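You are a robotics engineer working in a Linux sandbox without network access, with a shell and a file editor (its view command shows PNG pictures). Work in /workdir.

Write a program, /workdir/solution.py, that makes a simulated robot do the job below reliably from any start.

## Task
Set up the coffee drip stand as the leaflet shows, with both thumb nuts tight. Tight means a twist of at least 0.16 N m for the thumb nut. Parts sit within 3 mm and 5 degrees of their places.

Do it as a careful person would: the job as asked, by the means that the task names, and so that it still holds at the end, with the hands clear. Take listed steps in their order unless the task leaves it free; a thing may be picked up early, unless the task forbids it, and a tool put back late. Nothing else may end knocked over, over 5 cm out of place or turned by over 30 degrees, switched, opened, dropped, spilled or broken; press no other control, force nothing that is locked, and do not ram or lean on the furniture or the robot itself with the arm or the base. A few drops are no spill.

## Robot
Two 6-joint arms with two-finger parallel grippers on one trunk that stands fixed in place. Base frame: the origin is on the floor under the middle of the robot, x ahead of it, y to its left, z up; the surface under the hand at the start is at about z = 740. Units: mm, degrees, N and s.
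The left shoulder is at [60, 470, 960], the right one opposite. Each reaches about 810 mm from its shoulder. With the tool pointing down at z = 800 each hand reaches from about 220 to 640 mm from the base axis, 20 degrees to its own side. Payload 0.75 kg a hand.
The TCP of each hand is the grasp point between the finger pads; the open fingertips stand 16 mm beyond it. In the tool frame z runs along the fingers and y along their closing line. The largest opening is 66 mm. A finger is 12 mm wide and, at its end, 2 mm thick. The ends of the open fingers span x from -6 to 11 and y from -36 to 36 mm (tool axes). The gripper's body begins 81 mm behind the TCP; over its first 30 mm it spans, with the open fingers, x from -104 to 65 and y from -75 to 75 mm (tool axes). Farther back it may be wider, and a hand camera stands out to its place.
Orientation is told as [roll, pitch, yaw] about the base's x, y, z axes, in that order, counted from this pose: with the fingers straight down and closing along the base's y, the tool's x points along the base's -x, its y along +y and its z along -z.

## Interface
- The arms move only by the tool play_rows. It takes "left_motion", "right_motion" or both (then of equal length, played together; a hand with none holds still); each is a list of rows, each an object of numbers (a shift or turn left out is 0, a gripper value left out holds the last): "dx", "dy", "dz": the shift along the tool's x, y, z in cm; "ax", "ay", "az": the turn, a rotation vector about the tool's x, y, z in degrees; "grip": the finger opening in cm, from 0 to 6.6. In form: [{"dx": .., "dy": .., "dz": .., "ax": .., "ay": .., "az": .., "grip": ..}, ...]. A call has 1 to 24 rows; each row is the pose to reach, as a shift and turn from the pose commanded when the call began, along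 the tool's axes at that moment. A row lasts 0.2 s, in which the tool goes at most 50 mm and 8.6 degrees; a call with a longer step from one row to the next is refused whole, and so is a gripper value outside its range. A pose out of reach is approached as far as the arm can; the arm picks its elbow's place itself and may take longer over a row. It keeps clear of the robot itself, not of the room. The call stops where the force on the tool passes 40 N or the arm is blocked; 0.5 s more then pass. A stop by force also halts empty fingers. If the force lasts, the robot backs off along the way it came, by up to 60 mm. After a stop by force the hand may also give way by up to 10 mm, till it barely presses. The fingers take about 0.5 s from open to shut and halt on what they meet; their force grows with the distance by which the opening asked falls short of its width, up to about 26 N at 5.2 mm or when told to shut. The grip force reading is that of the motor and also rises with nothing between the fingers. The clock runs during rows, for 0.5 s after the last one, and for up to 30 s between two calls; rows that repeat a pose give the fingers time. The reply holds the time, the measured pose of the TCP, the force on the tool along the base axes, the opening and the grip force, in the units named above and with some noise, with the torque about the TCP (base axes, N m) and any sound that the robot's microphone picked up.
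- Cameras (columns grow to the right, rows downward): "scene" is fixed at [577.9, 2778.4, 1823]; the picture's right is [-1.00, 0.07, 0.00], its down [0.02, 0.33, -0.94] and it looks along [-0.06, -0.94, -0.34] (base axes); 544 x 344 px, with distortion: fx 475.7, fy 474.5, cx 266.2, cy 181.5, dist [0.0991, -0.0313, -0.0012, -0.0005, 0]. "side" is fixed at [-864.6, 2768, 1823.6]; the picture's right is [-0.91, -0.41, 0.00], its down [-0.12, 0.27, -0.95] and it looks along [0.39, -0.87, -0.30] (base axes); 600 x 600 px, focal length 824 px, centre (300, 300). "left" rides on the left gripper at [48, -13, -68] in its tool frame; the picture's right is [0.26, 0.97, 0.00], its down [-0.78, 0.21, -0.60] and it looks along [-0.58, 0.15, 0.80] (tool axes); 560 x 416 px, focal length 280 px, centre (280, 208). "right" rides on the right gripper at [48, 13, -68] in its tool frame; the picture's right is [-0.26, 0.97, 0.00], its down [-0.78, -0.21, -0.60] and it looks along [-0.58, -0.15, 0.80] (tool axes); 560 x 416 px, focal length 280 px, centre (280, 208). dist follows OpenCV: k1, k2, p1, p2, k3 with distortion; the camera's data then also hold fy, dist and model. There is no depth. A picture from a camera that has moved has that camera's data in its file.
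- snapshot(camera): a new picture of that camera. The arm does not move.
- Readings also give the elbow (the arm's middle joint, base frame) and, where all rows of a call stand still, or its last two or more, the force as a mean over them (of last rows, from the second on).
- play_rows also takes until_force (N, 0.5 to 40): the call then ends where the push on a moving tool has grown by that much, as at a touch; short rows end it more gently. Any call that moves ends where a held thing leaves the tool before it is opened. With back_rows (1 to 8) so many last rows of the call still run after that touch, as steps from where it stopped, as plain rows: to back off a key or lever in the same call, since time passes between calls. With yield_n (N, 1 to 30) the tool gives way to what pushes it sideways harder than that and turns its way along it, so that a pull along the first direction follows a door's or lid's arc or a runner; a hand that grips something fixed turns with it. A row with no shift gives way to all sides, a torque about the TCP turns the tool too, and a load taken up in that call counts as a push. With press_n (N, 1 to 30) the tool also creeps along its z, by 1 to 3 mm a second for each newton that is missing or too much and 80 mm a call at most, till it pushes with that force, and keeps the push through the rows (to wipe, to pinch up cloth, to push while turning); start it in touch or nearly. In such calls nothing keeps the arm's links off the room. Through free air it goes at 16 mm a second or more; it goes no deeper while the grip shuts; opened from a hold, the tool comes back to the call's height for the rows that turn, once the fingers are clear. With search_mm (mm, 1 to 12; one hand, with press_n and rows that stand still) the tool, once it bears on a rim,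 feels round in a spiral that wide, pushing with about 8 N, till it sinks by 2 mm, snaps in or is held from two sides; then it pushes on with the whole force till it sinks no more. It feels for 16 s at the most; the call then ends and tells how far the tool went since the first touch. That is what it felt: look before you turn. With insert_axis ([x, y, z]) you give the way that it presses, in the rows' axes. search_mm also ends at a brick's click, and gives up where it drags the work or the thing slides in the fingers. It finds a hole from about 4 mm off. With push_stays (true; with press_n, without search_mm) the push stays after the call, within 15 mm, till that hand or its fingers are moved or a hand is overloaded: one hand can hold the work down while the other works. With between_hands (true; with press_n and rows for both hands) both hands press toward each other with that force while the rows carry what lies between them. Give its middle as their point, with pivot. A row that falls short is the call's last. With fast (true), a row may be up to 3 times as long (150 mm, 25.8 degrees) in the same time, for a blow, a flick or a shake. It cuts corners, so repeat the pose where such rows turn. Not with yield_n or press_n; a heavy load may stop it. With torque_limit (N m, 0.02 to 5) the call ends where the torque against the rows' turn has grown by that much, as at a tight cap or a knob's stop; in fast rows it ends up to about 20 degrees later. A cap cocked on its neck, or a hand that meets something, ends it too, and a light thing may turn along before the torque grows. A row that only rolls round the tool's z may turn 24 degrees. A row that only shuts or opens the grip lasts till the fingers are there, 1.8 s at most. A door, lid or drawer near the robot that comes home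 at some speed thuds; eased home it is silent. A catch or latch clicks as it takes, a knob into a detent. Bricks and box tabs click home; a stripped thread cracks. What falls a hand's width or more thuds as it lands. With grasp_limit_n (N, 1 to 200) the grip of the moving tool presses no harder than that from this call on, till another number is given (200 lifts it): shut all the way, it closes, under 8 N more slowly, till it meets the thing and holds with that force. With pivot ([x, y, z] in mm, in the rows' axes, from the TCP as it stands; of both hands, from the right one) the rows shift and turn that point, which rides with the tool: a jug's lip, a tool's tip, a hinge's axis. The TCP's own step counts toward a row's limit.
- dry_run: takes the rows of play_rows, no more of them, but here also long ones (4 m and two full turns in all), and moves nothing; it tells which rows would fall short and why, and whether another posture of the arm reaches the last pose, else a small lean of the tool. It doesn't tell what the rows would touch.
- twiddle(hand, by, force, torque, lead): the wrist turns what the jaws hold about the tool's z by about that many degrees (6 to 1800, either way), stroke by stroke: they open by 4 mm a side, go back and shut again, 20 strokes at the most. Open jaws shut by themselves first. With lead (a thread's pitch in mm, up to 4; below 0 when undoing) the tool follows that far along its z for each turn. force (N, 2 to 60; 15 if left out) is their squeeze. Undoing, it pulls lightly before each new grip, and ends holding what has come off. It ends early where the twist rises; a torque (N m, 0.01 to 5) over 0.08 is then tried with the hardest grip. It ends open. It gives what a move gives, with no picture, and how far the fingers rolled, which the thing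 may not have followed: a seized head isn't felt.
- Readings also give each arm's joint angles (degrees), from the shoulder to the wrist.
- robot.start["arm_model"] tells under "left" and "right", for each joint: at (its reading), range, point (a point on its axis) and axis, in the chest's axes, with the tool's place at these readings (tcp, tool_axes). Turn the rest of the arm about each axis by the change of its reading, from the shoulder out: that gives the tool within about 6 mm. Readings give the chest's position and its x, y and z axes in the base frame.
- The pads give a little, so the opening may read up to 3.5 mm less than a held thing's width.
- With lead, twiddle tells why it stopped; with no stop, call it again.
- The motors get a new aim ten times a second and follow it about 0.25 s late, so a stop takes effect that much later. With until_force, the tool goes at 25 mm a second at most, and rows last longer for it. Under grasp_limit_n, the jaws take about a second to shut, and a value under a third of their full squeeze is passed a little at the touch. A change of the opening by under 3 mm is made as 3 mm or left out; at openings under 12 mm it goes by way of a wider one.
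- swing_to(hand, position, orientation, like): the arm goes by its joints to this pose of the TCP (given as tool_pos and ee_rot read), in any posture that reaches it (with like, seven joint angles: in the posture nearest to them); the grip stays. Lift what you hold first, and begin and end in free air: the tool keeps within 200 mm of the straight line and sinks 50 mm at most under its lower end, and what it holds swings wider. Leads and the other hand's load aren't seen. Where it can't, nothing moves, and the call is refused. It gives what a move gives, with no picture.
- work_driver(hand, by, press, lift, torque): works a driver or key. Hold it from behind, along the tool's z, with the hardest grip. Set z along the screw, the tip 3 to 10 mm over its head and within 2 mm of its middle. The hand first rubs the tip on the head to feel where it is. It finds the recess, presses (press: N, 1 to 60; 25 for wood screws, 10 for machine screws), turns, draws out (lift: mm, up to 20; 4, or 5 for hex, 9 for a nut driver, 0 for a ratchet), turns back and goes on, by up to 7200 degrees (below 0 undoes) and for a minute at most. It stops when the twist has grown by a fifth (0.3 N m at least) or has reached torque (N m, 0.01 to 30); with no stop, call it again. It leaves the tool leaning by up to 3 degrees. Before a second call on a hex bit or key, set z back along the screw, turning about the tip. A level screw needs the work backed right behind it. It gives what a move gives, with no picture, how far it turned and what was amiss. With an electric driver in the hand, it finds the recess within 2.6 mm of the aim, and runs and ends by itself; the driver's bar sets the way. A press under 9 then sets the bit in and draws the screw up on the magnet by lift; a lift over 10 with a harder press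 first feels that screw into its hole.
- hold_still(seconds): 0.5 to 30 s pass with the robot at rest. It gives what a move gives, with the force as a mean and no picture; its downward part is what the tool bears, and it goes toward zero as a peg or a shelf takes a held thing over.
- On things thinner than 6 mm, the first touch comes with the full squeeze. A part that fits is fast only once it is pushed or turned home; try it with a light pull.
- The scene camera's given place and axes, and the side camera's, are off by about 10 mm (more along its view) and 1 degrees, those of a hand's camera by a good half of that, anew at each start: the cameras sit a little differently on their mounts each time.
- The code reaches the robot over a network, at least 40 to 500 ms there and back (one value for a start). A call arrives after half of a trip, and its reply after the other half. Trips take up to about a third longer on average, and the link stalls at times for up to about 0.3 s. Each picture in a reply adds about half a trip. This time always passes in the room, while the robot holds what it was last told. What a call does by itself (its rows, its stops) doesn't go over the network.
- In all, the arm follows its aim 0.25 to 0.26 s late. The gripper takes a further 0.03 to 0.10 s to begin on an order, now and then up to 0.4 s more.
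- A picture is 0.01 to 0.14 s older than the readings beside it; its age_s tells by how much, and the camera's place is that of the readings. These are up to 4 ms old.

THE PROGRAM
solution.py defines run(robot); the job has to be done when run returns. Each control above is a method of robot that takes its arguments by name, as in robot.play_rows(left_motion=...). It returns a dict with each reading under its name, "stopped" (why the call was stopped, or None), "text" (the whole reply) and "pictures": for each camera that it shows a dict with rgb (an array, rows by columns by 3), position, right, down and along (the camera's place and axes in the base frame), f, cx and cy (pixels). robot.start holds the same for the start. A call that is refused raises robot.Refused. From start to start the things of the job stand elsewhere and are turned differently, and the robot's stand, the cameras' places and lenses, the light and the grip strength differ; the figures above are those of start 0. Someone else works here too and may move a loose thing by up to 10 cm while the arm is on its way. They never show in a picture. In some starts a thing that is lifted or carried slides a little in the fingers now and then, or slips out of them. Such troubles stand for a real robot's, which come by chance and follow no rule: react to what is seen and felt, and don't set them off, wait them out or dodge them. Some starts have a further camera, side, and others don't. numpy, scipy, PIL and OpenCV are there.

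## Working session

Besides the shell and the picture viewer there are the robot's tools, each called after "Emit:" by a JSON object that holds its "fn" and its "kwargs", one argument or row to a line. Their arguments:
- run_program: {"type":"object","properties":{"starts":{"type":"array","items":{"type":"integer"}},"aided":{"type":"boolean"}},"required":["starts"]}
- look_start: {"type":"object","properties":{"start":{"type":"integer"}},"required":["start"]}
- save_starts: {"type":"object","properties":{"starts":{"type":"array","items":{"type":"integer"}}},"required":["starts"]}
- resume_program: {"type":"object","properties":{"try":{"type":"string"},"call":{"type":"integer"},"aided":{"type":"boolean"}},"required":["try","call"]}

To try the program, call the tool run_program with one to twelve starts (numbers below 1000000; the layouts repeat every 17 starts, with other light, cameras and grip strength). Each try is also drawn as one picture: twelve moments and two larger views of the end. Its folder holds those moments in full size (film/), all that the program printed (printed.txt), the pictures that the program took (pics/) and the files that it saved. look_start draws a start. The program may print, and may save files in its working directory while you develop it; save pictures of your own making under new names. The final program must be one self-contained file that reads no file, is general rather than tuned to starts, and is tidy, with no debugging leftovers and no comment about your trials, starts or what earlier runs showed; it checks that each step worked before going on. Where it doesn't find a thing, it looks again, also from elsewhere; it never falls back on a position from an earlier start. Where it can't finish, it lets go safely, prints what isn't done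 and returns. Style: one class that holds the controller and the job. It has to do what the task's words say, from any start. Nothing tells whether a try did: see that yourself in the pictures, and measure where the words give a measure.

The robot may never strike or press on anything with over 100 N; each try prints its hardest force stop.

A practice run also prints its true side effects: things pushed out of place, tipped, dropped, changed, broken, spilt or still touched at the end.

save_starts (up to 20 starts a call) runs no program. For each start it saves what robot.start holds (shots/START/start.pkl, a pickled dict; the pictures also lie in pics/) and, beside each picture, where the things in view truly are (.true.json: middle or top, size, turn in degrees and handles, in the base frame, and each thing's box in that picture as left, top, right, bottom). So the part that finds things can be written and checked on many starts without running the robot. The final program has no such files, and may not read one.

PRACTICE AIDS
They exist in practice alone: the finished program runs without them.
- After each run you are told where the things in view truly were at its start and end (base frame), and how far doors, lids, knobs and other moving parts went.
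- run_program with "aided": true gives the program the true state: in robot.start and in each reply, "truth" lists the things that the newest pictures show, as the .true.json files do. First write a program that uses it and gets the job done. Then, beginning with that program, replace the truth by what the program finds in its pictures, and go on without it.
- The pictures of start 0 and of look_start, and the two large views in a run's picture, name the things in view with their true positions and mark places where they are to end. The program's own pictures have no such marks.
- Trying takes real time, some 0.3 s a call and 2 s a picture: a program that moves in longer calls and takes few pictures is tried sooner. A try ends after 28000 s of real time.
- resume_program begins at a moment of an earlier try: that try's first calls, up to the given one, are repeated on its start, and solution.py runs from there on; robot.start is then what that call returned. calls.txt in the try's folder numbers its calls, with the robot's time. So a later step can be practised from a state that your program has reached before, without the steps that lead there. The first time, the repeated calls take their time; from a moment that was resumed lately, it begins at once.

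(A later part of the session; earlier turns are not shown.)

```bash
cd /workdir && ls && wc -l src/*.py
```

```text
build.sh
dev
pics
runs
shots
solution.py
src
src_021
src_ctx5
src_ctx6
start0
v
   172 src/a_geometry.py
   161 src/b_shapes.py
   231 src/c_pictures.py
   130 src/d_finding.py
   186 src/e_consts.py
    25 src/f_class.py
   179 src/g_filter.py
    80 src/h_motion.py
   188 src/i_survey.py
    85 src/j_planning.py
   164 src/k_seats.py
   316 src/l_handling.py
     2 src/z_run.py
  1919 total
```

```bash
cd /workdir && cat src/a_geometry.py src/e_consts.py src/f_class.py src/h_motion.py
```

```text
"""Sets up the coffee drip stand with two arms, guided by the hand cameras.

The parts' shapes are matched to the edges in the pictures. One Kalman filter keeps the poses of all
parts together with the errors of both arms. Grips are planned against that map, and every step is
checked by sight and by the arm's readings. Lengths are in mm, angles in radians.
"""
from types import SimpleNamespace as Record

import cv2
import numpy as np
from scipy.optimize import linear_sum_assignment
from scipy.spatial.transform import Rotation

DEG = np.pi / 180
X, Y, Z = range(3)
UP = np.array([0., 0., 1.])


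# ---------------------------------------------------------------- rigid motions

def norm(v):
    return np.linalg.norm(v, axis=-1)


def unit(v):
    return v / (norm(v)[..., None] + 1e-12)


def ramp(value, low, high):
    return np.clip((value - low) / (high - low), 0, 1)


def turn(axis, angle):
    """Rotation matrices about a coordinate axis."""
    R = np.zeros(np.shape(angle) + (3, 3))
    i, j = (axis + 1) % 3, (axis + 2) % 3
    R[..., axis, axis] = 1
    R[..., i, i] = R[..., j, j] = np.cos(angle)
    R[..., j, i] = np.sin(angle)
    R[..., i, j] = -np.sin(angle)
    return R


def pose(p=(0, 0, 0), R=np.eye(3)):
    T = np.zeros(np.broadcast_shapes(np.shape(p)[:-1], np.shape(R)[:-2]) + (4, 4))
    T[..., :3, :3], T[..., :3, 3], T[..., 3, 3] = R, p, 1
    return T


def spin(angle):
    return pose(R=turn(Z, angle))


def inv(T):
    R = np.swapaxes(T[..., :3, :3], -1, -2)
    return pose(-(R @ T[..., :3, 3:])[..., 0], R)


def carry(T, points):
    return points @ np.swapaxes(T[..., :3, :3], -1, -2) + (T[:3, 3] if T.ndim == 2 else T[..., None, :3, 3])


def shifted(T, shift):
    return pose(T[..., :3, 3] + shift, T[..., :3, :3])


def nudge(T, twist):
    """Shifts a pose and turns it about its own origin, both along the outer axes."""
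    return pose(T[:3, 3] + twist[..., :3], Rotation.from_rotvec(twist[..., 3:]).as_matrix() @ T[:3, :3])


def delta(A, B):
    """The twist that nudges B to A."""
    return np.r_[A[:3, 3] - B[:3, 3], Rotation.from_matrix(A[:3, :3] @ B[:3, :3].T).as_rotvec()]


def lever(offset):
    """Maps a twist to the same motion told about a point that lies offset farther."""
    A = np.eye(6)
    A[:3, 3:] = np.cross(np.eye(3), offset).T
    return A


def axes_of(T):
    return np.kron(np.eye(2), T[:3, :3])


def spread(shift, angle):
    """Standard deviations of a twist, from mm and degrees."""
    return np.r_[np.ones(3) * shift, np.ones(3) * angle * DEG]


def tilt_of(T):
    return np.arccos(np.clip(T[..., 2, 2], -1, 1))


def levelled(T):
    """The pose set upright by the shortest turn."""
    return nudge(T, np.r_[0, 0, 0, unit(np.cross(T[:3, Z], UP)) * tilt_of(T)])


# ---------------------------------------------------------------- the arms

UPPER_ARM, FOREARM, HAND = np.array([59.55, 0, 300]), 300., 199.8
DOWN = np.diag([-1., 1, -1])
JOINT_LOW = np.array([-170, -100, 20.3, -150, 11.3, -165]) * DEG
JOINT_HIGH = np.array([170, 69.7, 139, 150, 124.7, 165]) * DEG


def shoulder(side):
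    return np.array([60, 470 * side, 960.])


def chain(side, q):
    """Tool pose, joint axes and points on them. side is +1 for the left arm and -1 for the right."""
    q = np.moveaxis(q, -1, 0)
    R1 = turn(Z, -side * q[0])
    R2 = R1 @ turn(Y, q[1])
    R3 = R2 @ turn(Y, q[2])
    R4 = R3 @ turn(Z, -side * q[3])
    R5 = R4 @ turn(Y, q[4])
    elbow = shoulder(side) + R2 @ UPPER_ARM
    wrist = elbow + FOREARM * R3[..., Z]
    tool = pose(wrist + HAND * R5[..., Z], R5 @ turn(Z, -side * q[5]))
    axes = [-side * R1[..., Z], R1[..., Y], R1[..., Y], -side * R3[..., Z], R4[..., Y], -side * R5[..., Z]]
    points = np.broadcast_arrays(shoulder(side), shoulder(side), elbow, wrist, wrist, wrist)
    return tool, np.stack(axes, -2), np.stack(points, -2)


def forward(side, q):
    return chain(side, q)[0]


def jacobian(side, q):
    tool, axes, points = chain(side, q)
    return np.c_[np.cross(axes, tool[:3, 3] - points), axes].T


def backward(side, T):
    """Joint angles with the elbow up. A pose out of reach gives a straight arm pointing to it."""
    x, y, z = np.moveaxis(T[..., :3, 3] - HAND * T[..., :3, Z] - shoulder(side), -1, 0)
    upper, crank = norm(UPPER_ARM), np.arctan2(UPPER_ARM[X], UPPER_ARM[Z])
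    bend = np.arccos(np.clip((x * x + y * y + z * z - upper ** 2 - FOREARM ** 2) / (2 * upper * FOREARM), -1, 1))
    heading = np.arctan2(y, x)
    lean = np.arctan2(np.hypot(x, y), z) - np.arctan2(FOREARM * np.sin(bend), upper + FOREARM * np.cos(bend)) - crank
    M = turn(Y, -lean - bend - crank) @ turn(Z, -heading) @ T[..., :3, :3]
    return np.stack([-side * heading, lean, bend + crank, -side * np.arctan2(M[..., 1, 2], M[..., 0, 2]),
                     tilt_of(M), -side * np.arctan2(M[..., 2, 1], -M[..., 2, 0])], -1)


def sagging(side, q):
    """Rough torque of the arm's own weight on each joint, N m."""
    tool, axes, points = chain(side, q)
    elbow, wrist = points[..., 2, :], points[..., 3, :]
    masses = [((shoulder(side) + elbow) / 2, .8, 2), ((elbow + wrist) / 2, .8, 3), (wrist + 90 * tool[..., :3, Z], .9, 6)]
    return sum((np.cross(at[..., None, :] - points, -.00981 * kg * UP) * axes).sum(-1) * (np.arange(6) < joints)
               for at, kg, joints in masses)


def read_tool(reply, name):
    return pose(reply[name + '_tool_pos'], Rotation.from_euler('xyz', reply[name + '_ee_rot'], True).as_matrix() @ DOWN)


def read_joints(reply, name, side):
    """The joint readings, sharpened with the finer reading of the tool's place."""
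    q = np.delete(reply[name + '_joint angles'], 2) * DEG
    noise = spread(.1, .04)
    J = jacobian(side, q) / noise[:, None]
    miss = delta(read_tool(reply, name), forward(side, q)) / noise
    return q + np.linalg.solve(J.T @ J + np.eye(6) / (.05 * DEG) ** 2, J.T @ miss)


# ---------------------------------------------------------------- paths and poses

# What an arm's readings may be wrong by: joint offsets, sag per N m, the hand's seat, and all the rest.
ARM_ERRORS = np.r_[np.array([1.5, 1.2, 1.2, 2.5, 2.5, 2.5, 0, .1, .2, .5, .5, 0]) * DEG, spread(.7, .3), spread(.8, .15)]
# Each joint's droop per N m, the play that friction gives it, and the scatter of where it comes to rest.
DROOP, PLAY, SCATTER = np.array([[0, .17, .12, .4, .3, 0], [.11, 1, .45, .13, .17, .14], [.08, .12, .14, .18, .17, .18]]) * DEG
MODEL_ERROR = np.diag(spread(.15, .15) ** 2)
GOOD_FIT, CLEAR_FIT = .4, .62
# How readily a held part slides and turns along the tool's axes, and which of these motions the pads bar.
IN_HAND, PINCHED = spread([1, .2, 1], [1, 2, .5]), np.array([False, True] * 3)
COUNTS = dict(bridge=1, pan=1, grid=1, lid=2, beaker=2, post=2, brush=1, disc=2, cup=2, nut=2)
# Where the left hand looks, told from the stand's base, and its heading in degrees; the right hand mirrors it.
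SIGHTS = [(-170, 300, 10), (-40, 420, -20), (110, 340, 15), (100, 170, -15), (-30, 180, 10)]
WORKTOP, ON_BRIDGE = np.array([[-240, -520], [290, 520]]), np.array([[-70, -190], [70, 190]])


def eased(rows):
    """Shares of a way, a row each, that start and end gently."""
    s = np.linspace(0, 1, int(rows) + 2)[1:, None]
    return s * s * (3 - 2 * s)


def joint_path(side, stops):
    fine = np.concatenate([np.linspace(a, b, 20, endpoint=False) for a, b in zip(stops, stops[1:])] + [stops[-1:]])
    rows = np.maximum(norm(np.diff(forward(side, fine)[:, :3, 3], axis=0)) / 28, norm(np.diff(fine, axis=0)) / (7 * DEG))
    rows = np.r_[0, np.cumsum(rows + 1e-9)]
    return np.stack([np.interp(eased(rows[-1])[:, 0] * rows[-1], rows, joint) for joint in fine.T], 1)


def hand_pose(point, heading=0., lean=0.):
    """The tool pointing down, leant so that the fingers point along heading, with the camera on the near side."""
    return pose(point, turn(Z, heading) @ turn(Y, -lean) @ DOWN)


def viewing_pose(mount, point, distance, heading, lean):
    """A tool pose from which the point shows above the fingertips in the picture."""
    return hand_pose(point, heading, lean) @ pose(-carry(mount, np.multiply.outer(distance, unit(np.array([0, -.42, 1])))))


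def strain(q, margin=.7 * DEG):
    """How awkward a posture is: 0 when easy, infinite within a margin of the joints' limits."""
    stooped, straight, folded = 4 * (q[..., 1] - 63 * DEG), 45 * DEG - q[..., 2], 2 * (q[..., 2] - 125 * DEG)
    flat, rolled, twisted = 35 * DEG - q[..., 4], np.abs(q[..., 3]) - 60 * DEG, (np.abs(q[..., 5]) - 100 * DEG) / 3
    cost = sum((np.maximum(excess, 0) / (15 * DEG)) ** 2 for excess in (stooped, straight, folded, flat, rolled, twisted))
    return np.where(((q > JOINT_LOW + margin) & (q < JOINT_HIGH - margin)).all(-1), cost, np.inf)


# ---------------------------------------------------------------- room for the arms

# The board with its two rails, the counter and the walls, all told from the stand's base.
RAILS = [-142, 0, 8]
FIXTURES = make_shape(block(160, 430, -108, 0, at=(-30, 0)) + [b for y in (-75, 75) for b in block(45, 4, 0, RAILS[Z], at=(RAILS[X], y))]
                      + block(300, 900, -108, -8, at=(85, 0)) + block(600, 50, -108, 700, at=(-200, -650))
                      + block(50, 900, -108, 700, at=(435, 0)))
# The leaflet leans back somewhere in this space behind the base.
LEAFLET, LEAFLET_PLACE = make_shape(block(60, 300, -60, 320, at=(60, -10))), pose([150, 0, 0], turn(Y, 15 * DEG))


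def gripper_balls():
    """The gripper as balls: centre, radius, the room that it should have, and the finger that it is on."""
    balls = []
    for back, across in ((1.2, 4), (5, 3), (10, 3), (17, 3), (26, 3), (38, 3), (53, 2), (72, 2)):
        x0, x1, y0, y1 = finger_section(back)
        r = (y1 - y0) / 2
        balls += [(x, s * (y0 + r), TIP - back, r, 1.5 + back / 6, s)
                  for x in np.linspace(min(x0, -5) + r, max(x1, 8.5) - r, across) for s in (-1, 1)]
    balls += [(48, y, -86, 22, 14, 0) for y in (-13, 13)]
    balls += [(x, y, -104, 24, 14, 0) for x in (-18, 10) for y in (-52, -18, 18, 52)]
    balls += [(x, y, z, 34, 16, 0) for x, z in ((-76, -120), (-48, -132)) for y in (-14, 14)]
    return np.array(balls + [(0, 0, z, 40, 18, 0) for z in (-150, -195)])


GRIPPER = gripper_balls()


def hand_balls(T, width):
    centres = GRIPPER[:, :3] + np.multiply.outer(np.multiply.outer(width, GRIPPER[:, 5] / 2), [0, 1, 0])
    return carry(T, centres), GRIPPER[:, 3], GRIPPER[:, 4]


def arm_balls(side, T, width, load=None):
    """Centres, radii and wanted room of balls that cover hand, forearm and load at these tool poses."""
    points = chain(side, backward(side, T))[2]
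    forearm = points[..., 3:4, :] + np.linspace(.2, 1, 5)[:, None] * (points[..., 2:3, :] - points[..., 3:4, :])
    parts = [hand_balls(T, width), (forearm, np.full(5, 38), np.full(5, 20))]
    if load:
        rim = load.shape.points[::1 + len(load.shape.points) // 60]
        parts.append((carry(T @ load.pose, rim), np.ones(len(rim)), np.full(len(rim), 4)))
    centres, radii, wanted = zip(*parts)
    return np.concatenate(centres, -2), np.concatenate(radii), np.concatenate(wanted)


def gaps(bodies, centres, reach):
    """Distance of points from the nearest body, reckoned only as far as reach."""
    points, gap = centres.reshape(-1, 3), np.broadcast_to(reach, centres.shape[:-1]).astype(float).ravel()
    for shape, T in bodies:
        near = np.arange(len(points))
        for axis, low, high in zip(T[:3, :3].T, shape.low, shape.high):
            along = points.take(near, 0) @ axis - T[:3, 3] @ axis
            near = near[np.maximum(low - along, along - high) < gap[near]]
        if len(near):
            gap[near] = np.minimum(gap[near], distance(shape, carry(inv(T), points[near])))
    return gap.reshape(centres.shape[:-1])


def ball_gaps(centres, others):
    """Distance of points from the nearest of some balls."""
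    squares = (centres ** 2).sum(-1)[..., None] + (others[0] ** 2).sum(-1)[..., None, :] - 2 * centres @ np.swapaxes(others[0], -1, -2)
    return (np.sqrt(np.abs(squares)) - others[1]).min(-1)


def crowding(share):
    """The cost of having only this share of the room that is wanted."""
    return np.where(share > -.2, 6 * np.maximum(1 - share, 0) ** 2, np.inf)


# ---------------------------------------------------------------- grips and seats

def make_grips(turns, depths, *spots, skews=(0,)):
    """All grips on a kind of part. A spot is a point, a heading, the part's width there and a cost.

    The fingers may also close askew on a part that is hard to reach; it then turns into the square grip."""
    leans = np.arange(-165, 166, 7.5) if turns > 2 else np.arange(-37.5, 98, 7.5)
    grips = [Record(pose=hand_pose(point, (heading + skew) * DEG, lean * DEG) @ pose([-.5, 0, depth - TIP]), width=width,
                    cost=cost + min((lean / 40) ** 2, abs(lean) / 20) + 4 * (lean < -25) + (max(depths) - depth) / 3 + abs(skew) / 4)
             for skew in skews for point, heading, width, cost in spots for depth in depths for lean in leans]
    table = Record(**{name: np.array([getattr(grip, name) for grip in grips]) for name in ('pose', 'width', 'cost')})
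    table.spins, table.square = spin(np.arange(turns) * 2 * np.pi / turns), len(grips) // len(skews)
    return table


GRIPS = dict(
    pan=make_grips(2, (4, 6), *[((43.6, y, 14.5), heading, 2.2, (y / 35) ** 2) for y in (-40, -20, 0, 20, 40) for heading in (90, -90)],
                   *[((0, 96.9, 14.5), heading, 2.2, 2) for heading in (0, 180)], skews=(0, -15, 15)),
    grid=make_grips(2, (6, 10), *[((-x, 0, 28 + x / 6), 0, 4.4, x / 8) for x in (0, 7, 13)], ((0, 0, 28), 90, 30.4, 4), skews=(0, -15, 15)),
    beaker=make_grips(24, (14, 4), ((0, 0, 58), 0, 56, 0), ((0, 0, 45), 0, 54, 1)),
    post=make_grips(4, (16, 3.5), *[((0, 0, z), 0, 15.4, cost) for z, cost in ((112, .3), (90, 0), (65, .3), (45, 1))]),
    bridge=make_grips(2, (7, 11), *[((0, y, 7), 90, 58.2, (y / 30) ** 2) for y in (*range(-80, 81, 20), -95, 95)]),
    nut=make_grips(24, (4, 6.5), ((0, 0, 11), 0, 27.6, 0), ((0, 0, 6.5), 0, 27.6, 5)),
    cup=make_grips(24, (14, 4), ((0, 0, 44), 0, 55.8, 0), ((0, 0, 34), 0, 55.8, 1)),
    disc=make_grips(24, (4, 7), ((0, 0, 32), 0, 13.7, 0), ((0, 0, 1.1), 0, 48, 12)),
    lid=make_grips(24, (3.5, 6), ((0, 0, 20.5), 0, 18, 0), ((0, 0, 6.7), 0, 58.2, 12)),
    brush=make_grips(24, (5, 10), ((0, 0, 70), 0, 17.7, 0), ((0, 0, 55), 0, 17.7, .5)))

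# The leaflet's steps. For each kind: what it sits on, where along and how high on that, how deep it sinks in,
# the room that it has there on each side, and from how high it may be let down.
STEPS = dict(pan=('base', [0], 18, 5, 1.2, 0), grid=('pan', [0], 4, 13.6, 1.5, 0),
             beaker=('grid', [-CUP_Y, CUP_Y], 14.2, 2.8, 3, 0), post=('base', [-POST_Y, POST_Y], 18, 23, .8, 0),
             bridge=('post', [0], 130, 24, .8, 0), nut=('post', [0], 148.5, 5.5, .8, 0),
             cup=('bridge', [-CUP_Y, CUP_Y], -4, 16, 1.6, 0), disc=('cup', [0], 18.7, 39, 2, 20),
             lid=('cup', [0], 52, 6, 2, 0), brush=('bridge', [0], -18.3, 30, 1, 10))
# The thread: its pitch, how far a nut runs down it, and the twist at which the turning stops (N m).
PITCH, RUN, TWIST = 1., 6.5, .22


def promising(kind, costs):
    """For each arm, the square grips that cost not much more than the best grip, in some turn and skew."""
    return costs.reshape(2, -1, GRIPS[kind].square, costs.shape[-1]).min((1, 3)) < costs.min() + 14


def cheapest(*plans):
    return min(plans, key=lambda plan: plan.cost)


def rise_of(kind):
    """How far a part has to be lifted to come out of any seat or holder."""
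    return max(15, STEPS[kind][3] + 10)


def make_spot(support, place, yaw=0):
    """A seat on which a part is only put down for a while."""
    return Record(supports=[support], place=np.array(place), yaw=yaw, tilt=0, depth=0, room=10, drop=0, final=False)


def behind_stand(T):
    """Whether a pose, told from the base, is out of reach once the stand is up."""
    return (T[..., X, 3] > 50) & (np.abs(T[..., Y, 3]) < 175)


def opened(width, room):
    return np.clip(width + 2 * room, 13, OPEN)


def backed(T, way):
    """The tool drawn back along its fingers."""
    return T @ pose(np.multiply.outer(way, -UP))
# ---------------------------------------------------------------- the controller and the job

class DripStand:
    def __init__(self, robot):
        self.robot, self.things, self.cov = robot, [], np.zeros((0, 0))
        self.base, self.board, self.dice = None, pose([500, 0, BOARD_Z]), np.random.default_rng(0)
        self.setbacks, self.lost, self.tried, self.shunned = 0, {}, None, []
        self.arms = [self.make_arm('left', 1), self.make_arm('right', -1)]
        self.note(robot.start)
        for arm in self.arms:
            arm.seen_at, arm.aim = arm.q, self.command_for(arm, arm.q)
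            arm.doubt[:, 0, 0] += (.2 * DEG + PLAY) ** 2

    def make_arm(self, name, side):
        picture = self.robot.start['pictures'][name]
        mount = pose([47.4, -12.3 * side, -67.8], Rotation.from_euler('ZXZ', [-90 - 14.83 * side, 36.64, 180], True).as_matrix())
        return Record(name=name, side=side, mount=mount, errors=np.zeros(24), states=self.add_states(ARM_ERRORS), load=None,
                      lens=Record(focal=picture['f'], centre=np.array([picture['cx'], picture['cy']]) - .5, size=picture['rgb'].shape[:2]),
                      play=PLAY, doubt=np.eye(2) * ((.05 * DEG + .2 * PLAY) ** 2)[:, None, None])

    def note(self, reply):
        self.reply = reply
        for arm in self.arms:
            arm.q, arm.width = read_joints(reply, arm.name, arm.side), reply[arm.name + '_width']

    # ------------------------------------------------------------ moving

    def send(self, arm, poses, grip=None, **options):
        """Plays commanded poses, a row each, in one call. Tells whether they all ran."""
        rows = [dict(zip(('dx', 'dy', 'dz', 'ax', 'ay', 'az'), map(float, delta(inv(arm.aim) @ T, np.eye(4)) / spread(10, 1)))) for T in poses]
        if grip is not None:
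            rows[0]['grip'] = float(np.clip(grip, 0, OPEN)) / 10
        self.note(self.robot.play_rows(**{arm.name + '_motion': rows}, **options))
        ran = not self.reply['stopped'] and 'out of reach' not in self.reply['text']
        arm.aim = poses[-1] if ran else forward(arm.side, arm.q)
        return ran

    def play(self, arm, aims, grip=None, **options):
        """Plays commanded poses in steps that a row can take. After a stop the arm is made to stay where it is."""
        poses = [arm.aim]
        for T in aims:
            twist, start = delta(T, poses[-1]), poses[-1]
            count = int(max(norm(twist[:3]) / 48, norm(twist[3:]) / (8.4 * DEG))) + 1
            poses += [nudge(start, twist * (k + 1) / count) for k in range(count)]
        for first in range(1, len(poses), 24):
            if not self.send(arm, poses[first:first + 24], grip, **options):
                arm.stop = self.reply['stopped'] or 'out of reach'
                arm.doubt[:, 0, 0] += (.1 * DEG + PLAY / 2) ** 2
                self.send(arm, [self.command_for(arm, arm.q)])
                if 'torque_limit' not in options or 'torque' not in arm.stop:
                    raise RuntimeError('the %s arm was stopped: %s' % (arm.name, arm.stop))
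                return False
        return True

    def command_for(self, arm, q):
        return forward(arm.side, q - DROOP * sagging(arm.side, q))

    def drive(self, arm, path, grip=None, free=True, **options):
        """Follows joint readings, a row each. Each joint is led by the play that its friction gives it."""
        steps = np.diff(np.vstack([arm.q, path]), axis=0)
        heading = np.sign(steps) * (np.abs(steps).sum(0) > .5 * SCATTER)
        led = path + heading * arm.play
        rows = np.clip(np.vstack([led, led[-1], path[-1]]), JOINT_LOW - [0, 0, 4 * DEG, 0, 0, 0], JOINT_HIGH + [0, 0, 4 * DEG, 0, 0, 0])
        done = self.play(arm, self.command_for(arm, rows), grip, **options)
        if done and free:
            self.learn_play(arm, path[-1], heading[-1], np.abs(steps).sum())
        return done

    def learn_play(self, arm, goal, heading, way):
        """Splits each joint's miss into an error of the commanded pose and an error of the play."""
        arm.doubt += np.diag([.03 * DEG + .0015 * way, .015 * DEG + .0007 * way]) ** 2 * (.5 + PLAY / DEG)[:, None, None] ** 2
        H = np.c_[np.abs(heading), -heading][:, None]
        link = arm.doubt @ H.transpose(0, 2, 1)
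        gain = link / (H @ link + SCATTER[:, None, None] ** 2)
        arm.doubt -= gain @ H @ arm.doubt
        offset, more = gain[..., 0].T * np.clip(arm.q - goal, -2 * DEG, 2 * DEG)
        arm.aim, arm.play = self.command_for(arm, goal + offset), np.clip(arm.play + more, 0, 1.8 * DEG)

    def move(self, arm, goal, pace, free=True):
        """Takes the tool straight to a true pose, at about pace mm a row."""
        start = self.tool(arm)
        twist = delta(goal, start)
        shares = eased(max(norm(twist[:3]) / pace, norm(twist[3:]) / (5 * DEG)))
        self.drive(arm, self.joints_for(arm, nudge(start, shares * twist)), free=free)

    def settle(self, arm, goal, within, free=True):
        """Takes the tool to a true pose and then takes out what it misses."""
        for _ in range(4):
            if norm(delta(goal, self.tool(arm)) * [1, 1, .5 * free, 80, 80, 80]) < within:
                break
            self.move(arm, goal, 8, free=free)

    def set_grip(self, arm, width):
        self.play(arm, [arm.aim], width)

    def travel(self, arm, goal, grip=None):
        """Takes the tool to a true pose round all that is in the way."""
        stops = self.find_way(arm, goal, max(arm.width, grip or 0))
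        self.drive(arm, joint_path(arm.side, [arm.q, *stops]), grip)

    def park(self, arm):
        goal = hand_pose([300, 400 * arm.side, 1060])
        if norm(delta(goal, self.tool(arm))) > 40:
            self.travel(arm, goal, None if arm.load else OPEN)
```

```bash
cd /workdir && cat src/j_planning.py src/k_seats.py
```

```text
    # ------------------------------------------------------------ planning

    def other(self, arm):
        return self.arms[arm is self.arms[0]]

    def obstacles(self, but=None):
        """The furniture and all things that stand by themselves."""
        return [(FIXTURES, self.board)] + [(thing.shape, thing.pose) for thing in self.things if not thing.holder and thing is not but]

    def pose_cost(self, arm, T, width, bodies, load=None, extra=0., mind_other=False, spare=0.):
        """The cost of tool poses by how near the arm comes to anything; infinite where it would touch."""
        centres, radii, wanted = arm_balls(arm.side, T, width, load)
        reach = radii + wanted + extra
        gap = gaps(bodies, centres, reach)
        if mind_other:
            other = self.other(arm)
            balls = arm_balls(other.side, self.tool(other), other.width, other.load)
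            near = np.flatnonzero(norm(centres[:, ::6, None] - balls[0][::4]).min((1, 2)) < 250)
            gap[near] = np.minimum(gap[near], ball_gaps(centres[near], balls))
        inside = (radii + 10 - gaps([(LEAFLET, self.board @ LEAFLET_PLACE)], centres, radii + 10)).max(-1)
        return crowding(((gap - radii + spare) / (wanted + extra)).min(-1)) + (inside / 20) ** 2

    def holding_costs(self, arm, thing, T, width, room, own=(), chosen=False):
        """The cost of each tool pose for taking or leaving a part, with the fingers opening by room on each side.

        Margins shrink for a pose that has been chosen already, and after setbacks. Poses that failed cost more."""
        cost, fit = np.full(T.shape[:-2], np.inf), T[..., Z, Z] < .4
        if fit.any():
            stations = T[fit], shifted(T[fit], rise_of(thing.kind) * UP), backed(T[fit], 50)
            cost[fit] = np.max([strain(self.joints_for(arm, at), (not chosen) * .7 * DEG) for at in stations], 0)
        for failed in self.shunned:
            cost += 2 * ramp(norm(norm((T - failed) * [60, 60, 60, 1])), 40, 0)
        width, worst, bodies = np.broadcast_to(width, cost.shape), np.zeros(cost.shape), self.obstacles(thing)
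        spare = .4 * min(self.setbacks, 4) + 1.5 * chosen
        for way, opening, more in [(way, opened(width, room), own) for way in (0, 12, 25, 50)] + [(0, width + 2, ())]:
            fit = np.isfinite(cost + worst)
            if fit.any():
                worst[fit] = np.maximum(worst[fit], self.pose_cost(arm, backed(T[fit], way), opening[fit], [*bodies, *more], spare=spare))
        return cost + worst

    def blocked(self, arm, thing, T, width, room):
        return np.isinf(self.holding_costs(arm, thing, T[None], width, room, chosen=True)[0])

    def grip_costs(self, thing, W, room, wanted):
        """The cost for each arm of each wanted grip, in each turn of the part's symmetry, with the part at W."""
        grips = GRIPS[thing.kind]
        costs = np.full((2, len(grips.cost), len(grips.spins)), np.inf)
        for arm, cost, rows in zip(self.arms, costs, map(np.flatnonzero, wanted)):
            T = W @ grips.spins @ grips.pose[rows, None]
            cost[rows] = self.holding_costs(arm, thing, T, grips.width[rows, None], room, [(thing.shape, W)])
        return costs

    def way_costs(self, arm, ways, width):
        """The cost of ways through the air, each given by its stops as joint readings. A load is kept low and over the counter."""
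        lengths = norm(np.diff(forward(arm.side, ways)[..., :3, 3], axis=1)) + 150 * norm(np.diff(ways, axis=1))
        counts = np.int32(lengths.max(0) / 28) + 1
        q = np.concatenate([np.linspace(ways[:, k], ways[:, k + 1], count + 1, axis=1)[:, 1:] for k, count in enumerate(counts)], 1)
        T = self.tool(arm, q.reshape(-1, 6))
        near = np.minimum(self.pose_cost(arm, T, width, self.obstacles(), arm.load, 25, True), 200).reshape(len(ways), -1)
        x, _, z = carry(inv(self.board), T[:, :3, 3]).T
        risk = bool(arm.load) * (z / 600 + 2 * ramp(x, COUNTER_EDGE + 50, COUNTER_EDGE)).reshape(near.shape)
        return ((.2 + near ** 2 + risk) * np.repeat(lengths / counts, counts, 1)).sum(1) / 30, near.max(1)

    def find_way(self, arm, goal, width):
        """The best of many ways to a tool pose that rise and draw in at both ends."""
        ends = np.array([self.tool(arm), goal])
        inward = unit((shoulder(arm.side) - ends[:, :3, 3]) * [1, 1, 0])
        for count, scale in ((24, 1), (80, 1.7)):
            draws = self.dice.random((count, 2, 2, 1)) * np.linspace(0, scale, count)[:, None, None, None] ** .5
            stops = self.joints_for(arm, shifted(ends, 180 * draws[:, :, 0] * UP + 130 * draws[:, :, 1] * inward))
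            stops = stops[np.isfinite(strain(stops).sum(1)) | (np.arange(count) == 0)]
            ways = np.concatenate([np.tile(arm.q, (len(stops), 1, 1)), stops, np.tile(self.joints_for(arm, goal), (len(stops), 1, 1))], 1)
            cost, worst = self.way_costs(arm, ways, width)
            if worst[cost.argmin()] < 4:
                break
        if worst[cost.argmin()] > 100:
            raise RuntimeError('there is no free way for the %s arm' % arm.name)
        return ways[cost.argmin(), 1:]

    def standoff(self, arm, T, width):
        """The tool drawn back from a grip until it is clear of things."""
        ways = np.arange(50, 140, 15.)
        poses = backed(T, ways)
        cost = strain(self.joints_for(arm, poses)) + self.pose_cost(arm, poses, width, self.obstacles(), extra=15) + ways / 60
        return poses[cost.argmin()]
    # ------------------------------------------------------------ seats, and choosing grips for them

    def seats_for(self, kind):
        support, places, height, depth, room, drop = STEPS[kind]
        groups = [self.parts(support)] if kind == 'bridge' else [[thing] for thing in self.parts(support)]
        return [Record(supports=group, place=np.array([0, along, height]), yaw=0, tilt=0, depth=depth, room=room, drop=drop,
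                       final=True, part=None) for group in groups for along in places]

    def free_spots(self, thing, count):
        """Where a part can be put down, the spots that both arms reach best first. The bridge serves as a shelf for long parts."""
        if thing.kind == 'bridge':
            return [make_spot(self.base, RAILS)]
        shelf = [make_spot(bridge, [0, y, 12]) for bridge in self.parts('bridge') for y in (0, -45, 45) if thing.shape.radius > 90]
        x, y, yaw = self.dice.uniform([*BOARD[0], -np.pi], [*BOARD[1], np.pi], (2500, 3)).T
        W = pose(np.c_[x, y, 0 * x], turn(Z, yaw))
        rim = carry(W, thing.shape.points[::1 + len(thing.shape.points) // 80])
        inside = (beyond_board(rim).max(1) < -4) & ~behind_stand(W)
        W, rim, yaw = self.board @ W[inside], carry(self.board, rim[inside]), yaw[inside]
        rim[..., Z] = np.maximum(rim[..., Z], BOARD_Z + 8)
        gap = gaps(self.obstacles(thing), rim, 25).min(1)
        reach = np.max([norm(W[:, :3, 3] - shoulder(side)) for side in (1, -1)], 0) + self.dice.uniform(0, 80, len(W)) - 2 * gap
        return shelf + [make_spot(self.base, carry(inv(self.base.pose), W[k, :3, 3]), yaw[k]) for k in reach.argsort() if gap[k] > 7][:count]

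    def seat_pose(self, seat):
        """Where a part is to sit, by what is known of its supports."""
        entry = [carry(support.pose, seat.place + seat.depth * UP) for support in seat.supports]
        R = levelled(seat.supports[0].pose)[:3, :3] @ turn(Z, seat.yaw) @ turn(X, seat.tilt)
        if len(entry) == 2:
            x, y, _ = entry[1] - entry[0]
            R = turn(Z, np.arctan2(-x, y))
        return pose(np.mean(entry, 0) - seat.depth * UP, R)

    def off_seat(self, thing, seat):
        return self.where(thing)[:3, 3] - self.seat_pose(seat)[:3, 3]

    def drops(self, seat):
        """The heights over a seat at which its part may be let go, with their costs."""
        return [(drop, drop / 4) for drop in np.arange(0, seat.drop + 1, 5)]

    def put_costs(self, thing, seat, take):
        """The cost of leaving a part in its best turn, for the grips that are promising by the costs of taking it."""
        grips, wanted = GRIPS[thing.kind], promising(thing.kind, take)
        costs = [self.grip_costs(thing, shifted(self.seat_pose(seat), drop * UP), 3.5, wanted) + cost for drop, cost in self.drops(seat)]
        return np.min(costs, (0, 3))[:, np.arange(len(grips.cost)) % grips.square, None]

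    def take_costs(self, thing, W, put=None):
        """The cost of taking a part at W, for all grips or for those that are promising by the costs of leaving it."""
        cost = GRIPS[thing.kind].cost[:, None]
        wanted = np.ones((2, len(cost))) if put is None else promising(thing.kind, put + cost)
        return self.grip_costs(thing, W, 7, wanted) + cost

    def best_grip(self, thing, costs, seat):
        grips, (a, g, s) = GRIPS[thing.kind], np.unravel_index(costs.argmin(), costs.shape)
        grip, held = grips.spins[s] @ grips.pose[[g, g % grips.square]]
        return Record(cost=costs.min(), thing=thing, arm=self.arms[a], grip=grip, held=held, width=grips.width[g], seat=seat)

    def loose_parts(self):
        return [thing for thing in self.things if thing.kind in STEPS and not thing.placed]

    def plans_aside(self, thing):
        """Moves that take a part to a free spot, the easiest first."""
        take = self.take_costs(thing, thing.pose)
        plans = [self.best_grip(thing, take + self.put_costs(thing, spot, take), spot) for spot in self.free_spots(thing, 75)[::3]]
        return sorted(plans, key=lambda plan: plan.cost)

    def cost_with(self, thing, seat, other, T):
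        """The cost of taking a part straight to its seat if another part stood at T."""
        stays, other.pose = other.pose, T
        take = self.take_costs(thing, thing.pose)
        cost, other.pose = (take + self.put_costs(thing, seat, take)).min(), stays
        return cost

    def plans_for_room(self, thing, seat, worth):
        """Moves that clear a neighbour out of a part's way, if the part's own move then costs less than worth."""
        for other in self.loose_parts():
            movable = other is not thing and other.kind not in HOLDERS and other.shape.radius < 90
            if movable and self.cost_with(thing, seat, other, shifted(other.pose, -1000 * UP)) < worth:
                for plan in self.plans_aside(other)[:8]:
                    plan.cost += 4 + self.cost_with(thing, seat, other, self.seat_pose(plan.seat))
                    yield plan

    def plans_to_tip(self, thing, take):
        """Moves that turn a fallen part toward upright as far as a hand can, and let it drop the rest of the way."""
        for spot in self.free_spots(thing, 80):
            spot.tilt = self.dice.uniform(10 * DEG, min(tilt_of(thing.pose) - 40 * DEG, 95 * DEG))
            leaning = thing.shape.points @ turn(X, spot.tilt).T
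            spot.place = spot.place - turn(Z, spot.yaw) @ [0, leaning[:, Y].mean(), leaning[:, Z].min()]
            yield self.best_grip(thing, take + self.put_costs(thing, spot, take) + 12 + spot.tilt / (5 * DEG), spot)

    def plan(self, kind, seats):
        """The next move for a kind of part: into the hardest of its seats, or to a spot from which it can get there."""
        things = [thing for thing in self.parts(kind) if not thing.placed]
        if not things:
            raise RuntimeError('no %s was found' % kind)
        takes = [self.take_costs(thing, thing.pose) for thing in things]
        puts = [self.put_costs(things[0], seat, np.zeros_like(takes[0])) for seat in seats]
        costs = np.minimum([[(take + put).min() for put in puts] for take in takes], 20) + [1e-3 * min(put.min(), 20) for put in puts]
        i, j = max(zip(*linear_sum_assignment(costs)), key=lambda pair: costs[pair])
        thing, take, put = things[i], takes[i], puts[j]
        plan = self.best_grip(thing, take + put, seats[j])
        for k, spot in enumerate(self.free_spots(thing, 150) if plan.cost > 6 else []):
            staged = self.best_grip(thing, take + self.put_costs(thing, spot, take) + 4, spot)
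            if staged.cost + put.min() < plan.cost:
                staged.cost += (self.take_costs(thing, self.seat_pose(spot), put) + put).min()
                plan = cheapest(plan, staged)
            if k > 20 and plan.cost < 6 + k / 5:
                break
        if plan.cost > 25 and tilt_of(thing.pose) > 60 * DEG:
            plan = cheapest(plan, *self.plans_to_tip(thing, take))
        if plan.cost > 12:
            plan = cheapest(plan, *self.plans_for_room(thing, seats[j], min(plan.cost - 5, 30)))
        return plan

    # ------------------------------------------------------------ one hand watching the other

    def doubt(self, thing, seat, cov):
        """How far a part may be off its seat, at both its ends, for all that is known."""
        W, own, total = self.seat_pose(seat), self.sensitivity(thing), 0
        for end, support in zip((-1, 1), (seat.supports[0], seat.supports[-1])):
            offset = end * W[:3, Y] * thing.shape.high[Y] * (thing.shape.high[Y] > 50)
            A = lever(offset) @ own - lever(W[:3, 3] + seat.depth * UP + offset - support.pose[:3, 3]) @ self.sensitivity(support)
            total += np.diag(A @ cov @ A.T) @ [1, 1, .15, 200, 200, 0] / 4
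        return np.sqrt(total)

    def foreseen_doubt(self, arm, q, thing, seat):
        """The doubt that would be left after a picture from these joint readings."""
        other, camera, bodies, cov = self.other(arm), self.tool(arm, q) @ arm.mount, self.bodies(), self.cov.copy()
        view = Record(lens=arm.lens, free=finger_free(arm.lens, arm.mount, OPEN))
        cover_balls(view, camera, *arm_balls(other.side, self.tool(other), other.width)[:2])
        cov[arm.states[18:], arm.states[18:]] += ARM_ERRORS[18:] ** 2
        for k, shown in enumerate(self.things):
            wanted = shown.kind in ('base', 'bridge') or any(shown is part for part in (thing, *seat.supports))
            edges = visible_edges(view, camera, bodies, k) if wanted else Record(points=[])
            if len(edges.points) and edges.weights.sum() > 15:
                information = weigh(edge_slopes(arm.lens, camera, bodies[k][1], edges), .5 * edges.weights, 0)[0]
                A = self.sensitivity(shown) - self.tool_sensitivity(arm, q, bodies[k][1][:3, 3])
                cov = self.gain(cov, A, np.linalg.solve(np.eye(6) + information @ MODEL_ERROR, information))[1]
        return self.doubt(thing, seat, cov)

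    def vantage(self, arm, thing, seat, seated):
        """A pose from which a free hand best sees a part and its seat, and the doubt that it would leave."""
        other, W = self.other(arm), self.seat_pose(seat)
        heading, lean, distance, along = self.dice.uniform([-150 * DEG, -20 * DEG, 130, -1], [150 * DEG, 65 * DEG, 300, 1], (1500, 4)).T
        T = viewing_pose(arm.mount, W[:3, 3] + (seat.depth + 10) * UP + np.outer(along, W[:3, Y]) * thing.shape.high[Y], distance, heading, lean)
        cost = strain(self.joints_for(arm, T))
        T, cost = T[cost < 2], cost[cost < 2]
        cost += self.pose_cost(arm, T, OPEN, self.obstacles(), extra=20)
        centres, radii, _ = arm_balls(arm.side, T, OPEN)
        for at in (self.tool(other), seated, backed(seated, 70)):
            cost += crowding((ball_gaps(centres, arm_balls(other.side, at, other.width, other.load)) - radii).min(1) / 45)
        T, cost = T[cost < 2][:40], cost[cost < 2][:40]
        doubts = np.array([self.foreseen_doubt(arm, q, thing, seat) for q in self.joints_for(arm, T)])
        return min(zip(T, doubts, doubts * (1 + .08 * cost)), key=lambda choice: choice[2], default=(None, np.inf))[:2]

    def watch(self, arm, thing, seat, seated, enough):
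        """Looks at a part and its seat with a free hand until little doubt is left or no more can be learnt."""
        for _ in range(2):
            doubt = self.doubt(thing, seat, self.cov)
            T, left = self.vantage(arm, thing, seat, seated) if doubt > enough else (None, np.inf)
            if left > .8 * doubt:
                break
            self.travel(arm, T, OPEN)
            self.look(arm, thing)
```

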